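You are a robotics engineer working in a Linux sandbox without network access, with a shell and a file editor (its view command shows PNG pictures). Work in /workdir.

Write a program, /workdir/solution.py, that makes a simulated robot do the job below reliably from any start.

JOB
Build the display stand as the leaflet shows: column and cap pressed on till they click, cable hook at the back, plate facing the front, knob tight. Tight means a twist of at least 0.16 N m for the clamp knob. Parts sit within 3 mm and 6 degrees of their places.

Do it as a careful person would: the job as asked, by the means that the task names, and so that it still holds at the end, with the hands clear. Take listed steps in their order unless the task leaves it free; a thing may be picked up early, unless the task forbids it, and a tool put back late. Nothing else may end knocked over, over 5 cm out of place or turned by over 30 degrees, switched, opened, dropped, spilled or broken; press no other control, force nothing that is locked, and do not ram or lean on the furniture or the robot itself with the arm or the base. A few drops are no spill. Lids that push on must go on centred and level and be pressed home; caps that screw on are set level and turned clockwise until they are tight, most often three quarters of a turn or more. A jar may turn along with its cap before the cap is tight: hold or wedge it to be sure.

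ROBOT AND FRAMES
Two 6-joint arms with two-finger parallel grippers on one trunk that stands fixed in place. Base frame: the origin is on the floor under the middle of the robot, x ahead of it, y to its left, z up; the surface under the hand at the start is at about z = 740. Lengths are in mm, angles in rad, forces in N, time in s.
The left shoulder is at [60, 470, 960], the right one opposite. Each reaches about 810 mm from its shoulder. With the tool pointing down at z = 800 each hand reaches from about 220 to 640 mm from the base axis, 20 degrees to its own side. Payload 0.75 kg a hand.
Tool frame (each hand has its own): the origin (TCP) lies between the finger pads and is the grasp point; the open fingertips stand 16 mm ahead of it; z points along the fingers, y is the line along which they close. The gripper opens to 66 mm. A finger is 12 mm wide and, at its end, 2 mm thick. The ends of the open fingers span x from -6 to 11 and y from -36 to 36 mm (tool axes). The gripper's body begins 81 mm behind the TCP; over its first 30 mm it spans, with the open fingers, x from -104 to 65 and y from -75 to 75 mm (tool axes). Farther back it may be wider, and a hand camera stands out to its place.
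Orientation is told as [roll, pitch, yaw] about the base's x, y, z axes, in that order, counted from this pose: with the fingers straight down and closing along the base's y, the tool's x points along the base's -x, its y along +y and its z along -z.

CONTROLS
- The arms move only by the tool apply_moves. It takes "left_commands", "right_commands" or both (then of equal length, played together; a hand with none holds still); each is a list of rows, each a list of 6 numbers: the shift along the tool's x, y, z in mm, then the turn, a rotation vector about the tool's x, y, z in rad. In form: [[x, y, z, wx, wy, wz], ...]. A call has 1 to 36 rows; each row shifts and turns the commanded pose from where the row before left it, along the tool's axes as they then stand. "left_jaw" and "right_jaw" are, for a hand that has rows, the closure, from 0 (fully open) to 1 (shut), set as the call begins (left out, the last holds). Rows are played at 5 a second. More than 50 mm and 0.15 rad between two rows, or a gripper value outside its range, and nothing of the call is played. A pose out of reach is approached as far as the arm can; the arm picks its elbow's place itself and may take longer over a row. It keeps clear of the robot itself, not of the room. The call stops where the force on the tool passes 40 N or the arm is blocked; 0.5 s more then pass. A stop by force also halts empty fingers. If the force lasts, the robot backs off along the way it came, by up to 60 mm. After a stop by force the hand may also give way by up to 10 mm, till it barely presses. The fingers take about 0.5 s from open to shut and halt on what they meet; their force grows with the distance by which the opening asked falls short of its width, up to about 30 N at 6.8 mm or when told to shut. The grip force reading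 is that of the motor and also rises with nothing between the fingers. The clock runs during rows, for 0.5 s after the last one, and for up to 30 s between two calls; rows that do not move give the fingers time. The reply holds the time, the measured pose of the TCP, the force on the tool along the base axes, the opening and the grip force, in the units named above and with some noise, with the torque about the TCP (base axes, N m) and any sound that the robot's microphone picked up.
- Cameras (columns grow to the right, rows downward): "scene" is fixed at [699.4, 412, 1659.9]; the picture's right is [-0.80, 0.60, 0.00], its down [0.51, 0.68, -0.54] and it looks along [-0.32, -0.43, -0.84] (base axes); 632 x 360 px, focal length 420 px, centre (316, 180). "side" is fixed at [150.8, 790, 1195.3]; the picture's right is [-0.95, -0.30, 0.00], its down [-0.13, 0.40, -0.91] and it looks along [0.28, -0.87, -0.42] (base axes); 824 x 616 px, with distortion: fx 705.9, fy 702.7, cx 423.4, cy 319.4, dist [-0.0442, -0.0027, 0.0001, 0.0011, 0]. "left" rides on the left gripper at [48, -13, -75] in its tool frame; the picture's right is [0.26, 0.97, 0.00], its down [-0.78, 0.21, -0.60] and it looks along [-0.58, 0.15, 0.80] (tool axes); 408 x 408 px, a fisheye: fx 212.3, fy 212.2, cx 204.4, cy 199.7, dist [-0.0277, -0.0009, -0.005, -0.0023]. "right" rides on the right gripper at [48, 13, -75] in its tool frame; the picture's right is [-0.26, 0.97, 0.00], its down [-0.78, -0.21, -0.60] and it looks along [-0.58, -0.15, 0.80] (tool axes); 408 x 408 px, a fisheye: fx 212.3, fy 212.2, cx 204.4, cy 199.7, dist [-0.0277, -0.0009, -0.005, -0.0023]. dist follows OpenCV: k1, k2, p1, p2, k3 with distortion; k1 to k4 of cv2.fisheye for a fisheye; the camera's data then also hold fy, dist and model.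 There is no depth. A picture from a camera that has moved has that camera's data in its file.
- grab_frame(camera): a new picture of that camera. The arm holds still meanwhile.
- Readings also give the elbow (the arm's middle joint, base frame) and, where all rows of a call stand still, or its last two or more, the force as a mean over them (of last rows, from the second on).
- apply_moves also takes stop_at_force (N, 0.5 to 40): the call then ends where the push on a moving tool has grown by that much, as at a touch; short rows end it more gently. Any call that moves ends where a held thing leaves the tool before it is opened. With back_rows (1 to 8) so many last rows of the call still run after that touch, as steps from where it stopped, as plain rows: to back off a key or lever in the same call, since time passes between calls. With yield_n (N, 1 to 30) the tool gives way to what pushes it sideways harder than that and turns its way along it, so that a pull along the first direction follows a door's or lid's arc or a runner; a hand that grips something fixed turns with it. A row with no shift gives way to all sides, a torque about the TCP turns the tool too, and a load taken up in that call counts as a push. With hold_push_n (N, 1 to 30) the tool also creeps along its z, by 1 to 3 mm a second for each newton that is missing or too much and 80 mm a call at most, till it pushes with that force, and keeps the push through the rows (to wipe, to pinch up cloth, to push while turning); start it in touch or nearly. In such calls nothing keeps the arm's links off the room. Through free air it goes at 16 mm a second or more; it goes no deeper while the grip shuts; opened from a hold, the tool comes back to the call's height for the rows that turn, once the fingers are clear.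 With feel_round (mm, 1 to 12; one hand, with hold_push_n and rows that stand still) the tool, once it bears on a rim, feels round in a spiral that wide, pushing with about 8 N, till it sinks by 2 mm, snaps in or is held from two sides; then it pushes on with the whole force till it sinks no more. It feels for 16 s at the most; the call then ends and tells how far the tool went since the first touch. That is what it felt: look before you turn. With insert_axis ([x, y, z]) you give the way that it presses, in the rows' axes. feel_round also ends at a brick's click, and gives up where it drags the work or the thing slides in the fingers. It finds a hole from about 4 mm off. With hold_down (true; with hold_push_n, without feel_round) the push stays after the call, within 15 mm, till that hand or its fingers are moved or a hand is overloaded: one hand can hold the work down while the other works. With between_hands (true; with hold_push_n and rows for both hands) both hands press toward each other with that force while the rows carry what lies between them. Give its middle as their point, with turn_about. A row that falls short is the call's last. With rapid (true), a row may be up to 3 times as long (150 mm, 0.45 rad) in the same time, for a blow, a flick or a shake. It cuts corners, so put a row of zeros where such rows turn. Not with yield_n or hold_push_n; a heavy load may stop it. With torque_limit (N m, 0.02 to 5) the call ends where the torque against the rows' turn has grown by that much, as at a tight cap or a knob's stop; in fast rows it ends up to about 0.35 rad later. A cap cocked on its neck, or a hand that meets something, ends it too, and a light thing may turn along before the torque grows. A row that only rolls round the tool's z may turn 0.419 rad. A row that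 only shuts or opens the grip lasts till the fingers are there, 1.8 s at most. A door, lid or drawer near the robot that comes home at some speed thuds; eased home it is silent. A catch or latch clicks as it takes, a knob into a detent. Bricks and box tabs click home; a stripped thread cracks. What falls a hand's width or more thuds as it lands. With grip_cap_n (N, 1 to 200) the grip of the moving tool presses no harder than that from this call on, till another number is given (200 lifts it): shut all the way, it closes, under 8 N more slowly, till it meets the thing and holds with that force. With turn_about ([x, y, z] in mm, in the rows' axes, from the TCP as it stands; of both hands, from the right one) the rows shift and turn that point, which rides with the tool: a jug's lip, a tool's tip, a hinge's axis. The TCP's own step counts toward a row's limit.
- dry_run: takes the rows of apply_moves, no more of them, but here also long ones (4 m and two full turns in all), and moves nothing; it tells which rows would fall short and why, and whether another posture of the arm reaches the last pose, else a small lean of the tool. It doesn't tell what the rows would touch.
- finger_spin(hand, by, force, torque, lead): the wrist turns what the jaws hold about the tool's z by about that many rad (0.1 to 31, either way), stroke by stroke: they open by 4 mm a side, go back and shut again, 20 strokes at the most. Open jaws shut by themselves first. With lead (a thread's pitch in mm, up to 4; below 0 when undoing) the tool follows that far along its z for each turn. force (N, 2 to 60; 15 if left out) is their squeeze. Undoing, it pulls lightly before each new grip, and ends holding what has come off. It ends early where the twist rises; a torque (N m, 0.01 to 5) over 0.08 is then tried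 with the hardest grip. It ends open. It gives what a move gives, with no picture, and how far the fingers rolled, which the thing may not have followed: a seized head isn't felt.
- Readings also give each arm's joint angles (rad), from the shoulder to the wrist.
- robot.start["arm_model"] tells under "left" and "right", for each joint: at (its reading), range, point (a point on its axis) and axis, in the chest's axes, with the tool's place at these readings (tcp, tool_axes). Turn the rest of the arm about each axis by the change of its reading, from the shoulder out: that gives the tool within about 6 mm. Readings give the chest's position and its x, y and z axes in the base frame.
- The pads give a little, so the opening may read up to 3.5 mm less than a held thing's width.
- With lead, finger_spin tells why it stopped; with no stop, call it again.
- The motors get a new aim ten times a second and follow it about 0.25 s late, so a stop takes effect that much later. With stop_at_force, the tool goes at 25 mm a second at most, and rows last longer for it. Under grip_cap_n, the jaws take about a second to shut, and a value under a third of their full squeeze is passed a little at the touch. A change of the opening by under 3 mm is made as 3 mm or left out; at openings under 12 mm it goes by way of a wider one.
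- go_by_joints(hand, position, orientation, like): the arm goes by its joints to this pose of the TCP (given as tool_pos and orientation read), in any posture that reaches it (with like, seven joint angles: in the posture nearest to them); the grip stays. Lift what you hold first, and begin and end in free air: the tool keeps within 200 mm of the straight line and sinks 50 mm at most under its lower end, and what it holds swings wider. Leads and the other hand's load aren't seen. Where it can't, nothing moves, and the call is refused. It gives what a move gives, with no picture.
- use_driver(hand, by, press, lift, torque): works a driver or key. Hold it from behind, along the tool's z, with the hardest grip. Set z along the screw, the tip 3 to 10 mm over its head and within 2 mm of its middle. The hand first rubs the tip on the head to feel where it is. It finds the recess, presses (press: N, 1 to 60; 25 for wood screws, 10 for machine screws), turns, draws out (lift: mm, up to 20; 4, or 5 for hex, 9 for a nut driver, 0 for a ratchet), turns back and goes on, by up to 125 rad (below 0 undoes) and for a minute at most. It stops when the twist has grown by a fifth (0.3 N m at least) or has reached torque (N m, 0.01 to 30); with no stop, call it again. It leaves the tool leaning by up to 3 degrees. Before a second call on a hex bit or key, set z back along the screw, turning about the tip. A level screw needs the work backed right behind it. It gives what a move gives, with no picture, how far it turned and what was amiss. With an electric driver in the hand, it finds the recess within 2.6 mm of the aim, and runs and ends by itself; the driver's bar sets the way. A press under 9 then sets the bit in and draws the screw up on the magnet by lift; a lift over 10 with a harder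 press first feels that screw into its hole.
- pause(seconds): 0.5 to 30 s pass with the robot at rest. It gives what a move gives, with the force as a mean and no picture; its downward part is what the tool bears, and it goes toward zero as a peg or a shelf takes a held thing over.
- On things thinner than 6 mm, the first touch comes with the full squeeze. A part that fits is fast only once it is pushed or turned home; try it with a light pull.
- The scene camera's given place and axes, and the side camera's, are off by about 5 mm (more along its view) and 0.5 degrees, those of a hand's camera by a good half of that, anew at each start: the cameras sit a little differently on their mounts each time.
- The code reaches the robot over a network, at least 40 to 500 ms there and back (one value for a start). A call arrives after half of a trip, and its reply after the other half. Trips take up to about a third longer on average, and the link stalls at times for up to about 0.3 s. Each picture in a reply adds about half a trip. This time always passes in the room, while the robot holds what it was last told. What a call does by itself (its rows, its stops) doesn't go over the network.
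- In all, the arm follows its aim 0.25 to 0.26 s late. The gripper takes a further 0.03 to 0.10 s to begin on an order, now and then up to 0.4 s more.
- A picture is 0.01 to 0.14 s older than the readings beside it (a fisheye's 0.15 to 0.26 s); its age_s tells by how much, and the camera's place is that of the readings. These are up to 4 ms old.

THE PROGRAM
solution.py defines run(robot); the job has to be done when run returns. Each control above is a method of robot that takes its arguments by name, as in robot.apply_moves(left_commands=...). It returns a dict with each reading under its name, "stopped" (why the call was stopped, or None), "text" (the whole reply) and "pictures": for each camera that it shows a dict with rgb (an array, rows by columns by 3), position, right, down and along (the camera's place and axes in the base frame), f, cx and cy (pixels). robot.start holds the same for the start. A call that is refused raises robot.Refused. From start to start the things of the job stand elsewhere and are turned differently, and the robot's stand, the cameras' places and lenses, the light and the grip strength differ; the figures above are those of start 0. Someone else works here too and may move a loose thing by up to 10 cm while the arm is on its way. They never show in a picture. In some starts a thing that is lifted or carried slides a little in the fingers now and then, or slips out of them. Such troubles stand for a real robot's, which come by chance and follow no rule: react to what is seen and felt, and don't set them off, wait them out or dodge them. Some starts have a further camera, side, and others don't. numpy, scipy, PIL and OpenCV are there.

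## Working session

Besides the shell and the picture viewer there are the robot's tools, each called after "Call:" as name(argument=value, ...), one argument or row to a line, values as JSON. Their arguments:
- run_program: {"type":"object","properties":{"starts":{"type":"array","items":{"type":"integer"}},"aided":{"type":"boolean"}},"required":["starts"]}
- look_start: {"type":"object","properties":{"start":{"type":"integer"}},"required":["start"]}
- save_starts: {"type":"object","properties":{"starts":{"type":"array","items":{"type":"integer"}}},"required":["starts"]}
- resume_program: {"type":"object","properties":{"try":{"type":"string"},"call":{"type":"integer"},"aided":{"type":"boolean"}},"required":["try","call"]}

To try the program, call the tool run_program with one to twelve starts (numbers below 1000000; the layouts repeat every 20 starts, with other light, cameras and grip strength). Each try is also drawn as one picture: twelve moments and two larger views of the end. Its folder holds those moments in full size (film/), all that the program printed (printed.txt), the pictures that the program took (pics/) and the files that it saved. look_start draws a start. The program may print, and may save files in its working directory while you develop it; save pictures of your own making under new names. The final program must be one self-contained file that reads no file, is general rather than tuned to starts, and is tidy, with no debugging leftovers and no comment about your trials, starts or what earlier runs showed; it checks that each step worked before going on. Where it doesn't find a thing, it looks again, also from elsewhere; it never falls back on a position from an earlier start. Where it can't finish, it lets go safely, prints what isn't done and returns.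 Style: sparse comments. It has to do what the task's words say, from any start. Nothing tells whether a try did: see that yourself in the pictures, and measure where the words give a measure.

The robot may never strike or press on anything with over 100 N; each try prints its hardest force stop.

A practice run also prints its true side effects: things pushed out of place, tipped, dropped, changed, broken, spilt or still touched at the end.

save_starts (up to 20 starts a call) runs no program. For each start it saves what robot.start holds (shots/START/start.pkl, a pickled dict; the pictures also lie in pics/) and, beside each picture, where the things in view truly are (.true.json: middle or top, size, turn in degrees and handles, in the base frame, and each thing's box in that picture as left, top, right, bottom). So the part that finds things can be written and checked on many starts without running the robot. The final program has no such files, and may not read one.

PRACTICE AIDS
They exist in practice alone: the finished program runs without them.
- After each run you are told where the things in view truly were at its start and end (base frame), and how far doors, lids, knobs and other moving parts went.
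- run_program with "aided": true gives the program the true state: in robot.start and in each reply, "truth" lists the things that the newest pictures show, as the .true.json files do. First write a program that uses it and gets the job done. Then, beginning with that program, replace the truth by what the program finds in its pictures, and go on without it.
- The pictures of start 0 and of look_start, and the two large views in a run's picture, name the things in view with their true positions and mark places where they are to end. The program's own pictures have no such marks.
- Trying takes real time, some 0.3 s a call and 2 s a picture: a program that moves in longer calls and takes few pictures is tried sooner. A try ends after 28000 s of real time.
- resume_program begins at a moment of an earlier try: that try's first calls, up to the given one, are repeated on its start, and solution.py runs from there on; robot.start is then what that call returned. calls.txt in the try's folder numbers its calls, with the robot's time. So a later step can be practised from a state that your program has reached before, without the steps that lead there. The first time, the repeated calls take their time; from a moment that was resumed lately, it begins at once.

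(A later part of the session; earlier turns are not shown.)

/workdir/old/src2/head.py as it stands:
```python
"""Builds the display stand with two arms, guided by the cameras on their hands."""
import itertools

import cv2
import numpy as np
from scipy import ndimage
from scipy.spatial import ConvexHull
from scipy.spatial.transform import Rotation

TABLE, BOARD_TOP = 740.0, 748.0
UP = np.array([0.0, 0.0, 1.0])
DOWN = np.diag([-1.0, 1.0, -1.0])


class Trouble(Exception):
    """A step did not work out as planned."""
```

```bash
cd /workdir && ls && wc -l src/*.py && cat build.py dev.py && cat src/head.py src/geo.py
```

```text
D.json
build.py
colours.pkl
dev.py
exp
lay
old
pics
runs
sets2.pkl
shots
show.py
solution.py
src
start0
t1.py
t10.py
t11.py
t12.py
t2.py
t3.py
t4.py
t5.py
t6.py
t7.py
t8.py
t9.py
truth.py
undist.py
  160 src/arm.py
  205 src/belief.py
  311 src/find.py
  152 src/geo.py
   19 src/head.py
   91 src/kin.py
  112 src/parts.py
  288 src/plan.py
  137 src/room.py
  179 src/shape.py
  105 src/view.py
 1759 total
import os,sys
ORDER='head geo shape parts view belief arm room find plan job'.split()
def source(mods=None):
    return ''.join(open(f'/workdir/src/{m}.py').read() for m in (mods or ORDER) if os.path.exists(f'/workdir/src/{m}.py'))
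if __name__=='__main__' and sys.argv[0].endswith('build.py'):
    s=source()+''.join('\n\n'+open(f'/workdir/exp/{e}.py').read() for e in sys.argv[1:])
    compile(s,'solution.py','exec'); open('/workdir/solution.py','w').write(s.rstrip()+'\n')
import sys,pickle,glob,time,os
exec(open('build.py').read())
exec(compile(source(os.environ.get('MODS','').split() or None),'program','exec'))
from undist import sheet
from truth import truth
exec(open('exp/util.py').read())
def load_survey(s):
    st,log=pickle.load(open(glob.glob(f'runs/0[12][90]_start{s}/survey.pkl')[0],'rb'))
    tl=list(st['truth'])
    for l in log:
        tl+=[t for t in l[2]['truth'] if not any(o['name']==t['name'] and norm(np.array(o['centre'])-t['centre'])<5 for o in tl)]
    return st,log,tl
"""Builds the display stand with two arms, guided by the cameras on their hands."""
import functools
import itertools

import cv2
import numpy as np
from scipy import ndimage
from scipy.spatial import ConvexHull
from scipy.spatial.transform import Rotation

TABLE, BOARD_TOP = 740.0, 748.0
UP = np.array([0.0, 0.0, 1.0])
DOWN = np.diag([-1.0, 1.0, -1.0])


class Trouble(Exception):
    """A step did not work out as planned."""


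# Geometry

def unit(v):
    v = np.asarray(v, float)
    return v / (np.linalg.norm(v, axis=-1, keepdims=True) + 1e-12)


def norm(v):
    return np.linalg.norm(v, axis=-1)


def dot(a, b):
    return np.einsum("...i,...i->...", a, b)


def wrap(a, period=2 * np.pi):
    return (a + period / 2) % period - period / 2


def about(axis, angle):
    i, j = (axis + 1) % 3, (axis + 2) % 3
    R = np.zeros(np.shape(angle) + (3, 3))
    R[..., axis, axis] = 1
    R[..., i, i] = R[..., j, j] = np.cos(angle)
    R[..., j, i], R[..., i, j] = np.sin(angle), -np.sin(angle)
    return R


def rx(angle):
    return about(0, angle)


def ry(angle):
    return about(1, angle)


def rz(angle):
    return about(2, angle)


def rotvec(w):
    return Rotation.from_rotvec(np.array(w, float)).as_matrix()


def pose(p=(0, 0, 0), R=np.eye(3)):
    T = np.zeros(np.broadcast_shapes(np.shape(p)[:-1], R.shape[:-2]) + (4, 4))
    T[..., :3, :3], T[..., :3, 3], T[..., 3, 3] = R, p, 1
    return T


def inv(T):
    R = np.swapaxes(T[..., :3, :3], -1, -2)
    return pose(-(R @ T[..., :3, 3:])[..., 0], R)


def apply(T, P):
    shift = T[..., :3, 3] if np.ndim(P) == 1 else T[..., None, :3, 3]
    return np.asarray(P, float) @ np.swapaxes(T[..., :3, :3], -1, -2) + shift


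def difference(A, B):
    D = inv(A) @ B
    return np.concatenate([D[..., :3, 3], Rotation.from_matrix(D[..., :3, :3]).as_rotvec()], -1)


def moved(T, d):
    return T @ pose(d[..., :3], rotvec(d[..., 3:]))


def raised(T, height):
    return pose(np.multiply.outer(height, UP)) @ T


def backed(T, distance):
    return T @ pose(np.multiply.outer(distance, -UP))


def adjoint(T):
    R = T[:3, :3]
    return np.block([[R, np.cross(T[:3, 3], R.T).T], [np.zeros((3, 3)), R]])


def heading(T):
    return np.arctan2(T[..., 1, 0], T[..., 0, 0])


def lean(T):
    return np.arccos(np.clip(T[..., 2, 2], -1, 1))


def aim(p, yaw=0.0, tilt=0.0):
    """A tool pose whose fingers point down, and by the tilt toward the yaw."""
    return pose(p, rz(yaw) @ ry(-np.asarray(tilt)) @ DOWN)


def line(A, B, step=8.0, turn=0.06):
    d = difference(A, B)
    count = int(max(norm(d[:3]) / step, norm(d[3:]) / turn)) + 1
    return moved(A, np.linspace(0, 1, count + 1)[1:, None] * d)


# Arm kinematics

UPPER, FORE, HAND, ELBOW_OFFSET = 305.9, 300.0, 199.7, 0.197
WRIST_TO_TOOL = np.array([[0.0, 0, 1], [0, 1, 0], [-1, 0, 0]])
SIDE = {"left": -1.0, "right": 1.0}
LOWEST = np.array([-2.9, -1.7, ELBOW_OFFSET + 0.3, -2.9, -1.7, -2.93])
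HIGHEST = np.array([2.9, 1.17, 2.85, 2.9, 2.1, 2.93])


def shoulder(hand):
    return np.array([60.0, -470.0 * SIDE[hand], 960.0])


def links(hand, q):
    """The poses of the forearm, at the elbow, and of the tool."""
    s = SIDE[hand]
    plane = rz(s * q[..., 0])
    elbow = shoulder(hand) + (plane @ ry(q[..., 1] + ELBOW_OFFSET))[..., 2] * UPPER
    fore = plane @ ry(q[..., 1] + q[..., 2] - np.pi / 2)
    R = fore @ rx(s * q[..., 3]) @ ry(q[..., 4]) @ rx(s * q[..., 5]) @ WRIST_TO_TOOL
    return pose(elbow, fore), pose(elbow + fore[..., 0] * FORE + R[..., 2] * HAND, R)


def forward(hand, q):
    return links(hand, q)[1]


def inverse(hand, T, near=None):
    """Joint angles for tool poses; out of reach, the elbow comes out straight."""
    s = SIDE[hand]
    w = T[..., :3, 3] - T[..., :3, 2] * HAND - shoulder(hand)
    d = norm(w).clip(20, UPPER + FORE - 1e-6)
    azimuth = np.arctan2(w[..., 1], w[..., 0])
    bend = np.pi - np.arccos((UPPER ** 2 + FORE ** 2 - d * d) / (2 * UPPER * FORE))
    rise = np.arcsin(unit(w)[..., 2]) + np.arccos((UPPER ** 2 + d * d - FORE ** 2) / (2 * UPPER * d))
    M = np.swapaxes(rz(azimuth) @ ry(bend - rise), -1, -2) @ T[..., :3, :3] @ WRIST_TO_TOOL.T
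    q = np.stack([s * azimuth, np.pi / 2 - ELBOW_OFFSET - rise, bend + ELBOW_OFFSET,
                  s * np.arctan2(M[..., 1, 0], -M[..., 2, 0]), np.arccos(np.clip(M[..., 0, 0], -1, 1)),
                  s * np.arctan2(M[..., 0, 1], M[..., 0, 2])], -1)
    flip = np.abs(q[..., 3]) > 2.2 if near is None else np.abs(q[..., 3] - near[..., 3]) > np.pi / 2
    return np.where(flip[..., None], wrap(q * [1, 1, 1, 1, -1, 1] + [0, 0, 0, np.pi, 0, np.pi]), q)


def strain(q, lenient=False):
    """A cost that grows toward a stretched arm or a straight wrist, and is infinite beyond the joints' range."""
    cost = 8 * np.clip(0.8 - q[..., 2], 0, None) ** 2 + 25 * np.clip(0.45 - np.abs(q[..., 4]), 0, None) ** 2
    cost = cost + 0.03 * (q[..., 3] ** 2 + q[..., 5] ** 2) + 0.3 * (q[..., 4] < 0)
    margin = lenient * np.array([0, 0, 0.17, 0, 0, 0.08])
    return np.where(((q > LOWEST - margin) & (q < HIGHEST + margin)).all(-1), cost, np.inf)
```

```bash
cd /workdir && cat src/shape.py src/parts.py
```

```text
# Shapes

def rect(x0, x1, y0, y1, r=0.0):
    e = 1e-3
    return np.array([[x1 - r + e, y0 + r], [x1 - r + e, y1 - r + e], [x0 + r, y1 - r + e], [x0 + r, y0 + r]])


def square(size, r=0.0):
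    return rect(-size / 2, size / 2, -size / 2, size / 2, r)


def planes_of(points):
    return np.unique(ConvexHull(points).equations.round(4), axis=0)


def lift(xy, z):
    xy = np.asarray(xy, float)
    return np.concatenate([xy, np.full(xy.shape[:-1] + (1,), float(z))], -1)


def side_normals(core):
    d = unit(np.roll(core, -1, 0) - core)
    return np.c_[d[:, 1], -d[:, 0]]


def corner_arcs(core, count):
    """For each corner of a polygon, outward directions that sweep round it."""
    n = side_normals(core)
    a1 = np.arctan2(n[:, 1], n[:, 0])
    a0 = np.roll(a1, 1)
    a = a0[:, None] + ((a1 - a0) % (2 * np.pi))[:, None] * np.asarray(count)
    return np.stack([np.cos(a), np.sin(a)], -1)


class Shape:
    """Convex pieces (some with a bore) and points along their rounded edges."""

    def __init__(self, step=1.5):
        self.step = step
        self.pieces, self.corners, self.rows = [], [], []

    def solid(self, points, bore=None):
        self.pieces.append((planes_of(points), bore))
        self.corners.append(np.asarray(points, float))

    def edge(self, a, b, n1, n2, radius=0.0, weight=1.0):
        a, b = np.asarray(a, float), np.asarray(b, float)
        length = np.linalg.norm(b - a)
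        count = int(round(length / self.step))
        for f in (np.arange(count) + 0.5) / max(count, 1):
            self.rows.append(np.r_[a + f * (b - a), (b - a) / length, unit(n1), unit(n2), radius, weight])

    def rim(self, core, r, z, up, slope, fillet, weight, inward=False, frame=np.eye(4), painted=False):
        normals = side_normals(core)
        spots = []
        for a, b, n in zip(core, np.roll(core, -1, 0), normals):
            count = int(round(np.linalg.norm(b - a) / self.step))
            spots += [(a + (b - a) * (i + 0.5) / count + r * n, n) for i in range(count)]
        count = int(round(r * np.pi / 2 / self.step))
        if count:
            for c, arc in zip(core, corner_arcs(core, (np.arange(count) + 0.5) / count)):
                spots += [(c + r * n, n) for n in arc]
        for p, n in spots:
            side = unit(lift(-n if inward else n, slope))
            top = unit(side + 0.05 * UP) if painted else up * UP
            a = lift(p, z) - fillet * (side + top) / (1 + side @ top)
            R = frame[:3, :3]
            self.rows.append(np.r_[apply(frame, a), R @ [-n[1], n[0], 0], R @ side, R @ top, fillet, weight])

    def prism(self, core, r, z0, z1, taper=0.0, fillet=0.7, bore=None, rims=(1.0, 1.0), sides=1.0, frame=np.eye(4)):
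        """A polygon grown by r, between two heights; its top is narrower by taper on each side."""
        normals = side_normals(core)
        before = np.roll(normals, 1, 0)
        round_one = np.ptp(core, axis=0).max() < 0.1
        top = core if round_one else core - taper * (normals + before) / (1 + dot(normals, before))[:, None]
        r_top = r - taper if round_one else r
        slope = taper / (z1 - z0)
        arcs = corner_arcs(core, np.linspace(0, 1, 5 if r > 5 else 3))
        points = np.concatenate([lift(core[:, None] + r * arcs, z0), lift(top[:, None] + r_top * arcs, z1)])
        hole = None
        if bore is not None:
            around = (bore[0][:, None] + bore[1] * corner_arcs(bore[0], np.linspace(0, 1, 4))).reshape(-1, 2)
            hole = planes_of(apply(frame, np.r_[lift(around, z0 - 50), lift(around, z1 + 50)]))
        self.solid(apply(frame, points.reshape(-1, 3)), hole)
        for ring, radius, z, up, weight in ((core, r, z0, -1, rims[0]), (top, r_top, z1, 1, rims[1])):
            if weight:
                self.rim(ring, radius, z, up, slope, fillet, weight, frame=frame)
                if bore is not None:
                    self.rim(bore[0], bore[1], z, up, 0.0, min(fillet, 0.5), weight, True, frame)
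        if sides:
            R = frame[:3, :3]
            for a, b, n1, n2 in zip(core, top, before, normals):
                self.edge(apply(frame, lift(a, z0 + fillet)), apply(frame, lift(b, z1 - fillet)),
                          R @ lift(n1, slope), R @ lift(n2, slope), (r + r_top) / 2, sides)

    def wire(self, path, radius):
        path = np.asarray(path, float)
        for a, b in zip(path, path[1:]):
            out, up = unit(np.cross(b - a, [0, 0, 1])), np.array([0, 0, 1.0])
            for n1, n2 in ((out, up), (up, -out), (-out, -up), (-up, out)):
                self.edge(a, b, n1, n2, radius)
            self.solid([end + 0.9 * radius * n for end in (a, b) for n in (out, up, -out, -up)])

    def box(self, x0, x1, y0, y1, z0, z1):
        self.solid(list(itertools.product((x0, x1), (y0, y1), (z0, z1))))

    def done(self):
        E = np.array(self.rows).reshape(-1, 14)
        n1, n2, r = E[:, 6:9], E[:, 9:12], E[:, 12:13]
        buried = [self.distance(E[:, :3] + a * (r + 0.4) - 0.3 * b) < 0 for a, b in ((n1, n2), (n2, n1))]
        E = E[~buried[0] & ~buried[1]]
        self.axis, self.along, self.n1, self.n2 = E[:, 0:3], E[:, 3:6], E[:, 6:9], E[:, 9:12]
        self.radius, self.weight = E[:, 12], E[:, 13]
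        self.points = np.concatenate(self.corners)
        self.centre, self.half = (self.points.min(0) + self.points.max(0)) / 2, np.ptp(self.points, axis=0) / 2
        self.reach = np.linalg.norm(self.points - self.centre, axis=1).max()
        return self

    def blocked(self, P, eye, margin=0.0):
        """Which of the straight lines from the points P to the eye pass through this shape."""
        hit = np.zeros(len(P), bool)
        margin = np.reshape(margin, (-1, 1))
        for planes, bore in self.pieces:
            t0, t1 = span(planes, P, eye, margin)
            inside = t0 < t1
            if bore is not None and inside.any():
                s0, s1 = span(bore, P, eye, -margin)
                inside &= (t0 < s0) | (t1 > s1)
            hit |= inside
        return hit

    def distance(self, P):
        """Roughly how far the points lie outside the shape."""
        best = np.full(P.shape[:-1], np.inf)
        for planes, bore in self.pieces:
            d = (P @ planes[:, :3].T + planes[:, 3]).max(-1)
            if bore is not None:
                d = np.maximum(d, -(P @ bore[:, :3].T + bore[:, 3]).max(-1))
            best = np.minimum(best, d)
        return best

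    def skin(self, spacing):
        """Points spread over the surface."""
        spots = []
        for corners in self.corners:
            for a, b, c in corners[ConvexHull(corners).simplices]:
                n = int(max(norm(a - b), norm(b - c), norm(c - a)) / (0.6 * spacing)) + 1
                i, j = np.triu_indices(n + 1)
                spots.append(a + np.outer(i, b - a) / n + np.outer(j - i, c - a) / n)
        spots = np.concatenate([self.points] + spots)
        return spots[np.unique(np.floor(spots / spacing), axis=0, return_index=True)[1]]

    def outline(self, eye, stride=1):
        """The edge points seen from the eye: place, direction, outward side, weight, whether a contour."""
        k = slice(stride // 2, None, stride)
        a, t, n1, n2, r, w = self.axis[k], self.along[k], self.n1[k], self.n2[k], self.radius[k], self.weight[k]
        v = eye - a
        front1, front2 = dot(n1, v) > r, dot(n2, v) > r
        contour = front1 != front2
        keep = contour | (front1 & front2 & (r < 1.6))
        a, t, n1, n2, r, w, v, contour = (x[keep] for x in (a, t, n1, n2, r, w, v, contour))
        v = v - dot(v, t)[:, None] * t
        sine = np.clip(r / (np.linalg.norm(v, axis=1) + 1e-9), 0, 1)[:, None]
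        m = unit(np.cross(t, v))
        m *= np.sign(dot(m, n1 + n2))[:, None]
        m = np.where(contour[:, None], m * np.sqrt(1 - sine ** 2) + unit(v) * sine, unit(n1 + n2))
        p = a + r[:, None] * m
        keep = ~self.blocked(p + m * (0.25 + 0.45 * np.minimum(r, 1.6))[:, None], eye)
        return p[keep], t[keep], m[keep], w[keep], contour[keep]


def span(planes, P, eye, margin):
    start = P @ planes[:, :3].T + planes[:, 3] - margin
    rate = (eye - P) @ planes[:, :3].T
    rate = np.where(np.abs(rate) < 1e-9, 1e-9, rate)
    t = -start / rate
    return np.where(rate < 0, t, 0).max(1).clip(0, None), np.where(rate > 0, t, 1).min(1).clip(None, 1)


# The parts, in mm: each has its origin at the bottom of its bore or stub, and x toward the stand's front

FOOT_TOP, STUB_TOP, COLUMN_LENGTH, STUD_X, STUD_TOP = 14.0, 56.0, 200.0, 70.0, 79.0
# In how many turns about its upright axis a part looks the same
TURNS = {"foot": 1, "column": 4, "boot": 4, "clip": 1, "spacer": 4, "arm": 1, "washer": 12, "plate": 1, "cap": 4,
         "knob": 12}
REVERSIBLE = ("spacer", "washer")


def disc(r):
    return square(2 * r, r), r


def sleeve(width, height, r=4.5, taper=0.0):
    s = Shape()
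    s.prism(square(width, r), r, 0, height, taper=taper, bore=(square(37.5, 0.5), 0.5))
    return s


def make_shapes():
    s = {name: Shape() for name in ("column", "washer", "plate", "cap", "knob")}
    s["board"] = Shape(3.0)
    s["board"].prism(rect(-150.2, 150.2, -320.4, 320.4, 13), 13, -8, 0, fillet=1.0, rims=(0.3, 1), sides=0)
    s["foot"] = Shape(2.0)
    s["foot"].prism(np.array([[119.5, -78.3], [119.5, 78.3], [-9.4, 49.4], [-9.4, -49.4]]), 25.5, 0, FOOT_TOP,
                    fillet=3.0, rims=(0.4, 1))
    s["foot"].prism(square(28.7, 0.3), 0.3, FOOT_TOP, 48.2, fillet=0.1, rims=(0.5, 0))
    s["foot"].prism(square(28.7, 0.3), 0.3, 48.2, STUB_TOP, taper=1.75, fillet=0.1, rims=(0, 1))
    bore = square(29.3, 0.5), 0.5
    s["column"].prism(square(36, 4), 4, 0, COLUMN_LENGTH, fillet=0.3, bore=bore)
    s["column"].rim(square(36, 4), 4, 12, 1, 0, 0, 1, painted=True)
    s["boot"] = sleeve(56.4, 19.8, taper=5.0)
    s["clip"] = sleeve(47, 14)
    s["clip"].wire(lift([[-23.5, -12], [-42, -12], [-47.4, -6.4], [-47.4, 6.4], [-42, 12], [-32, 12]], 7), 2.8)
    s["spacer"] = sleeve(45, 35, 4.2)
    s["arm"] = sleeve(49, 34.2)
    s["arm"].prism(rect(22, STUD_X, -13, 13, 0.1), 0.1, 0, 34.2, sides=0)
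    s["arm"].prism(square(26, 13) + [STUD_X, 0], 13, 0, 34.2)
    s["arm"].prism(square(7.2, 3.6) + [STUD_X, 0], 3.6, 34.2, STUD_TOP, rims=(0, 1))
    s["washer"].prism(*disc(12.9), 0, 5, bore=disc(4.3))
    s["plate"].prism(*disc(12.9), 0, 26.2, bore=disc(4.1))
    s["plate"].prism(rect(7, 46, -7, 7, 0.5), 0.5, 0, 26.2, sides=0)
    s["plate"].prism(square(92, 9), 9, 45, 48.2, frame=pose([0, 0, 13.2], ry(np.pi / 2)), fillet=0.5)
    s["cap"].prism(square(27, 1), 1, 0, 6, rims=(0.5, 0))
    s["cap"].prism(square(37, 3.7), 3.7, 6, 18, fillet=2.0)
    s["knob"].prism(*disc(15.7), 5, 17, bore=disc(3.9))
    s["knob"].prism(*disc(9), 0, 5, bore=disc(3.9), rims=(0.3, 0), sides=0)
    return {name: shape.done() for name, shape in s.items()}


def make_finger():
    """One finger, with y counted from its gripping face."""
    s = Shape()
    s.solid([[7.6, 0, 16], [-1.1, 0, 15.4], [7.6, 1.5, 16], [-1.1, 1.5, 15.4], [10.1, 3.95, 12], [-25.1, 6.9, -52],
             [19.5, 6, -40], [19.5, 26, -40], [-22, 7.5, -60], [-22, 26, -60], [20, 8, -60], [20, 26, -60]])
    s.solid([[x, y, z] for y in (7.5, 26.5) for x, z in ((19, -40), (26, -46), (29.5, -52), (28, -58), (19, -62))])
    s.box(-18, 21, 8, 26.5, -81, -60)
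    return s.done()


def make_gripper():
    s = Shape()
    for box in ((-22, 24, -75, 75, -100, -78), (36, 66, -28, 28, -98, -70),
                (-104, -58, -22, 22, -135, -92), (-60, -20, -15, 15, -135, -105),
                (-25, 30, -30, 30, -160, -100), (-25, 25, -25, 25, -220, -160)):
        s.box(*box)
    return s.done()


def finger_edges(width):
    s = Shape(1.0)
    s.corners = [FINGER.points]
    for side in (1, -1):
        for a, b, n1, n2, weight in (([7.6, 0.05, 16], [-1.1, 0, 15.4], [0, -1, 0], [0, 0, 1], 2),
                                     ([-1.75, 0.37, 12], [-25.1, 6.9, -52], [0, -1, 0.1], [-1, 0, 0.3], 1),
                                     ([10.1, 3.95, 12], [17.5, 20.1, -25], [1, 0, 0.2], [0, 1, 0.3], 1)):
            flip, shift = np.array([1, side, 1]), np.array([0, width / 2, 0])
            s.edge((a + shift) * flip, (b + shift) * flip, n1 * flip, n2 * flip, weight=weight)
    return s.done()


def block(*box):
    s = Shape()
    s.box(*box)
    return s.done()


def inner_middle(shape):
    points = shape.centre + shape.half * np.random.default_rng(0).uniform(-1, 1, (20000, 3))
    return points[shape.distance(points) < 0].mean(0)


def ways_to_lie(kind):
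    """The poses in which a part can lie on level ground, with its middle over the origin; the upright one first."""
    planes, middle = planes_of(SHAPES[kind].points), MIDDLES[kind]
    found = {}
    for plane in planes[np.argsort(planes[:, 2])]:
        down, height = plane[:3], -plane @ np.r_[middle, 1]
        R = Rotation.align_vectors([-UP], [down])[0].as_matrix()
        around = middle + (rz(np.arange(8) * np.pi / 4) @ [2, 0, -height]) @ R
        if (around @ planes[:, :3].T + planes[:, 3]).max() < 0.02:
            key = tuple(down.round(1) + 0.0) if TURNS[kind] == 1 else round(down[2], 1)
            found.setdefault(key, pose(height * UP, R) @ pose(-middle))
    return [T for T in found.values() if T[2, 2] > -0.9 or kind not in REVERSIBLE]


SHAPES = make_shapes()
MIDDLES = {kind: inner_middle(shape) for kind, shape in SHAPES.items()}
RESTS = {kind: ways_to_lie(kind) for kind in TURNS}
FINGER, GRIPPER = make_finger(), make_gripper()
```

```bash
cd /workdir && cat src/view.py src/belief.py
```

```text
# Pictures

LENS_CIRCLE = 1.055


class View:
    """One picture of a hand's fisheye camera; its node is the camera's pose in the room."""

    def __init__(self, picture, node, mount, width):
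        self.rgb = np.ascontiguousarray(picture["rgb"])
        self.image = self.rgb.astype(np.float32)
        self.f = np.array([picture["f"], picture["fy"]])
        self.c = np.array([picture["cx"], picture["cy"]])
        self.dist = [float(k) for k in picture["dist"]]
        self.node, self.mount, self.width = node, mount, width
        self.screens = []

    def project(self, P):
        x, y, z = np.moveaxis(P, -1, 0)
        r = np.sqrt(x * x + y * y + 1e-12)
        t = np.arctan2(r, z)
        scale = t * self.stretch(t) / r
        return np.stack([v * scale * f + c for v, f, c in zip((x, y), self.f.tolist(), self.c.tolist())], -1)

    def stretch(self, angle):
        k, t2 = self.dist, np.minimum(angle, 1.3) ** 2
        return 1 + t2 * (k[0] + t2 * (k[1] + t2 * (k[2] + t2 * k[3])))

    def rays(self, uv):
        xy = (np.asarray(uv, float) - self.c) / self.f
        t = rd = norm(xy) + 1e-9
        for _ in range(6):
            t = rd / self.stretch(t)
        return np.concatenate([xy * (np.sin(t) / rd)[..., None], np.cos(t)[..., None]], -1)

    def inside(self, uv, border=4):
        framed = ((uv > border) & (uv < np.array(self.rgb.shape[1::-1]) - 1 - border)).all(-1)
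        return framed & (norm(uv - self.c) < LENS_CIRCLE * self.f[0] - border)

    def sample(self, uv, image):
        flat = uv.reshape(-1, 2).astype(np.float32)
        count = len(flat)
        flat = np.concatenate([flat, np.zeros((1024 - count % 1024, 2), np.float32)])
        out = cv2.remap(image, flat.reshape(-1, 1024, 2), None, cv2.INTER_LINEAR, borderMode=cv2.BORDER_REPLICATE)
        return out.reshape((len(flat),) + image.shape[2:])[:count].reshape(uv.shape[:-1] + image.shape[2:])

    def behind_hand(self, P, margin=1.2):
        """Which points, given in the camera's frame, the gripper hides."""
        Q, eye = apply(self.mount, P), self.mount[:3, 3]
        hidden = unit(Q - eye)[:, 2] < 0.07
        for s in (1, -1):
            flip, shift = np.array([1, s, 1]), np.array([0, self.width / 2, 0])
            hidden |= FINGER.blocked(Q * flip - shift, eye * flip - shift, margin)
        return hidden

    def hidden(self, P, others):
        """Which points, given in the camera's frame, are out of view."""
        hidden = ~self.inside(self.project(P))
        hidden[~hidden] = self.behind_hand(P[~hidden])
        for shape, T in self.screens + list(others):
            X = inv(T) @ self.node.T
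            Q, eye = apply(X, P), X[:3, 3]
            share = np.clip((Q - eye) @ (shape.centre - eye) / (dot(Q - eye, Q - eye) + 1e-9), 0, 1)
            near = ~hidden & (norm(eye + share[:, None] * (Q - eye) - shape.centre) < shape.reach)
            if near.any():
                hidden[near] = shape.blocked(Q[near], eye)
        return hidden

    def edges(self, shape, X, others=(), spacing=3.0):
        """The visible edge points of a shape whose pose in the camera's frame is X."""
        eye = inv(X)[:3, 3]
        near = max(norm(eye - shape.centre) - 0.5 * shape.reach, 60)
        found = shape.outline(eye, max(1, int(round(spacing * near / self.f[0] / shape.step))))
        P = apply(X, found[0] + 0.5 * found[2])
        keep = self.inside(self.project(P)) if others is None else ~self.hidden(P, others)
        return [column[keep] for column in found]

    def linearise(self, X, p, t, m):
        """Pixel places, outward pixel normals, and the pixels gained along these by small moves of the shape."""
        pc = apply(X, p)
        uv = self.project(pc)
        J = np.stack([(self.project(pc + 0.01 * e) - uv) / 0.01 for e in X[:3, :3].T], -1)
        d = unit(np.einsum("nij,nj->ni", J, t))
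        n = np.c_[d[:, 1], -d[:, 0]]
        n *= np.where(dot(n, np.einsum("nij,nj->ni", J, m)) < 0, -1, 1)[:, None]
        g = np.einsum("ni,nij->nj", n, J)
        return uv, n, np.c_[g, np.cross(p, g)]

    def search(self, uv, n, spread):
        """The offset of the likeliest picture edge near each point, and its strength from 0 to 1."""
        reach = np.ceil(2.2 * spread + 0.5) + 1
        s = np.arange(-reach, reach + 0.01, 0.5)
        sideways = np.array([-1.5, -0.5, 0.5, 1.5])[:, None] * np.c_[-n[:, 1], n[:, 0]][:, None, None]
        colour = self.sample(uv[:, None, None] + s[:, None, None] * n[:, None, None] + sideways, self.image).mean(2)
        step = norm(colour[:, 3:] - colour[:, :-3]) / np.sqrt(3)
        level = (colour[:, 3:] + colour[:, :-3]).mean(-1) / 2
        strength = (step ** 2 / (step ** 2 + (3.0 + 0.08 * level) ** 2))[:, 1:-1]
        s = ((s[3:] + s[:-3]) / 2)[1:-1]
        a, b, c = step[:, :-2], step[:, 1:-1], step[:, 2:]
        merit = np.where((b >= a) & (b > c), strength * b ** 0.3, 0) * np.exp(-0.5 * (s / (1.3 * spread)) ** 2)
        k = np.arange(len(uv)), merit.argmax(1)
        offset = s[k[1]] + 0.25 * np.clip((a[k] - c[k]) / np.minimum(a[k] - 2 * b[k] + c[k], -1e-6), -1, 1)
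        return offset, strength[k] * (merit[k] > 0)


# Estimation: one Kalman filter over the arms' errors, the cameras and the things

STATES = 6 * 56
# How far from its expected place an edge is sought in each round of a fit, in pixels; at 0, hints are followed.
FINE, WIDE, HINTED = (2.5, 2, 1.5, 1.2, 1, 1), (6, 5, 4, 3, 2, 1.5, 1, 1), (0, 0, 3, 2.5, 2, 1.5, 1, 1)


def spread_of(shift, turn):
    return np.r_[np.broadcast_to(shift, 3), np.broadcast_to(turn, 3)]


class Guess:
    """A pose, and how it changes with the filter's state."""

    def __init__(self, T, J=np.zeros((6, STATES))):
        self.T, self.J = T, J

    def __matmul__(self, other):
        other = other if isinstance(other, Guess) else Guess(other)
        return Guess(self.T @ other.T, adjoint(inv(other.T)) @ self.J + other.J)

    def inverse(self):
        return Guess(inv(self.T), -adjoint(self.T) @ self.J)


class Node:
    """A pose that is known only roughly."""

    def __init__(self, belief, guess, sigma):
        self.belief = belief
        self.index = min(set(range(STATES // 6)) - set(belief.nodes))
        self.slot = slice(6 * self.index, 6 * self.index + 6)
        belief.nodes[self.index] = self
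        self.become(guess, sigma)

    def become(self, guess, sigma):
        guess = guess if isinstance(guess, Guess) else Guess(guess)
        P, k = self.belief.P, self.slot
        cross = guess.J @ P
        own = cross @ guess.J.T + np.diag(np.square(sigma))
        P[k], P[:, k] = cross, cross.T
        P[k, k] = own
        self.T = guess.T.copy()

    def loosen(self, sigma):
        self.become(self.guess(), sigma)

    def guess(self):
        J = np.zeros((6, STATES))
        J[:, self.slot] = np.eye(6)
        return Guess(self.T, J)

    def nudge(self, d):
        self.T = moved(self.T, d)

    def forget(self):
        self.become(self.T, np.zeros(6))
        del self.belief.nodes[self.index]


class Offsets(Node):
    """Six joint offsets, kept where other nodes keep their pose."""

    def nudge(self, d):
        self.T = self.T + d


class Thing(Node):
    """A part, with its pose counted from its parent: the room (None), a hand or another part."""

    def __init__(self, belief, kind, guess, sigma, parent=None):
        super().__init__(belief, guess, sigma)
        self.kind, self.shape, self.parent = kind, SHAPES[kind], parent

    def place(self):
        return self.parent.place() @ self.guess() if self.parent else self.guess()

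    def where(self):
        return self.parent.where() @ self.T if self.parent else self.T

    def root(self):
        return self.parent.root() if isinstance(self.parent, Thing) else self

    def hand_to(self, parent, sigma):
        place = self.place()
        self.become(parent.place().inverse() @ place if parent else place, sigma)
        self.parent = parent


class Sight:
    """The edges of a shape in one view."""

    def __init__(self, view, shape, place, others=None):
        self.view, self.shape, self.place, self.others = view, shape, place, others
        self.score = self.count = self.support = 0.0
        self.hint = None

    def guess(self):
        return self.view.node.guess().inverse() @ self.place()

    def floor(self, X):
        eye = inv(X)[:3, 3]
        N = np.diag([0.0] * 3 + [0.004 ** 2] * 3)
        N[:3, :3] = (0.1 + 0.0008 * norm(eye)) ** 2 * np.eye(3) + 0.003 ** 2 * np.outer(eye, eye)
        return N

    def search(self, uv, n, spread):
        return self.view.search(uv, n, spread)

    def measure(self, X, spread, fresh):
        if not spread:
            H = np.diag(spread_of(1, 1e4)) * (self.hint is not None)
            return H, H @ difference(X, X if self.hint is None else self.hint)
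        if fresh:
            others = self.others and [(thing.shape, thing.where()) for thing in self.others]
            self.found = self.view.edges(self.shape, X, others)
        p, t, m, w, contour = self.found
        uv, n, J = self.view.linearise(X, p, t, m)
        offset, strength = self.search(uv, n, spread)
        self.count = w.sum()
        self.support = np.sum(w * strength * np.exp(-0.5 * (offset / 0.8) ** 2))
        self.score = self.support / (self.count + 3)
        weight = w * strength ** 2 / (1 + (offset / (0.6 * spread)) ** 2) ** 2 / spread ** 2
        J = np.c_[J, contour]
        H, b = J.T @ (J * weight[:, None]), J.T @ (weight * offset)
        # The last column lets blur thicken or thin the whole outline a little.
        gain = H[:6, 6] / (H[6, 6] + 1 / 0.25 ** 2)
        return H[:6, :6] - np.outer(gain, H[6, :6]), b[:6] - gain * b[6]


class Tie:
    """The knowledge that a pose equals a given one, within sigma along each of its axes."""

    def __init__(self, guess, T, sigma):
        self.guess, self.T, self.H = guess, T, np.diag(1 / np.square(sigma))

    def floor(self, X):
        return np.zeros((6, 6))

    def measure(self, X, spread, fresh):
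        return self.H, self.H @ difference(X, self.T)


def diagonal(blocks):
    M = np.zeros((6 * len(blocks),) * 2)
    for i, B in enumerate(blocks):
        M[6 * i:6 * i + 6, 6 * i:6 * i + 6] = B
    return M


class Belief:
    def __init__(self):
        self.P = np.zeros((STATES, STATES))
        self.nodes = {}

    def save(self):
        return self.P.copy(), [(node, node.T) for node in self.nodes.values()]

    def restore(self, saved):
        self.P = saved[0].copy()
        for node, T in saved[1]:
            node.T = T

    def covariance(self, guess):
        return guess.J @ self.P @ guess.J.T

    def sigma(self, guess):
        return np.sqrt(np.diag(self.covariance(guess)))

    def update(self, clues, spreads=FINE):
        """Moves the estimates till they agree with the clues: sights and ties."""
        if not clues:
            return
        before = [(node, node.T) for node in self.nodes.values()]
        shift, slack = np.zeros(STATES), np.zeros(6 * len(clues))
        for index, spread in enumerate(spreads):
            guesses = [clue.guess() for clue in clues]
            J = np.concatenate([g.J for g in guesses])
            N = diagonal([clue.floor(g.T) for clue, g in zip(clues, guesses)])
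            found = [clue.measure(moved(g.T, own), spread, index % 2 == 0)
                     for clue, g, own in zip(clues, guesses, slack.reshape(-1, 6))]
            H, b = diagonal([f[0] for f in found]), np.concatenate([f[1] for f in found])
            gain = self.P @ J.T
            K = np.linalg.inv(np.eye(len(b)) + H @ (J @ gain + N))
            pull = K @ (H @ (J @ shift + slack) + b)
            shift, slack = gain @ pull, N @ pull
            for node, T in before:
                node.T = T
                node.nudge(shift[node.slot])
        P = self.P - gain @ K @ H @ gain.T
        self.P = (P + P.T) / 2

    def absorb(self, sights, spreads=FINE, least=0.33):
        """Updates by those sights that fit well, and returns them."""
        saved = self.save()
        while sights:
            self.update(sights, spreads)
            good = [s for s in sights if s.score >= least]
            if all(s in good or s.count < 8 for s in sights):
                return good
            self.restore(saved)
            sights = good
        return []
```

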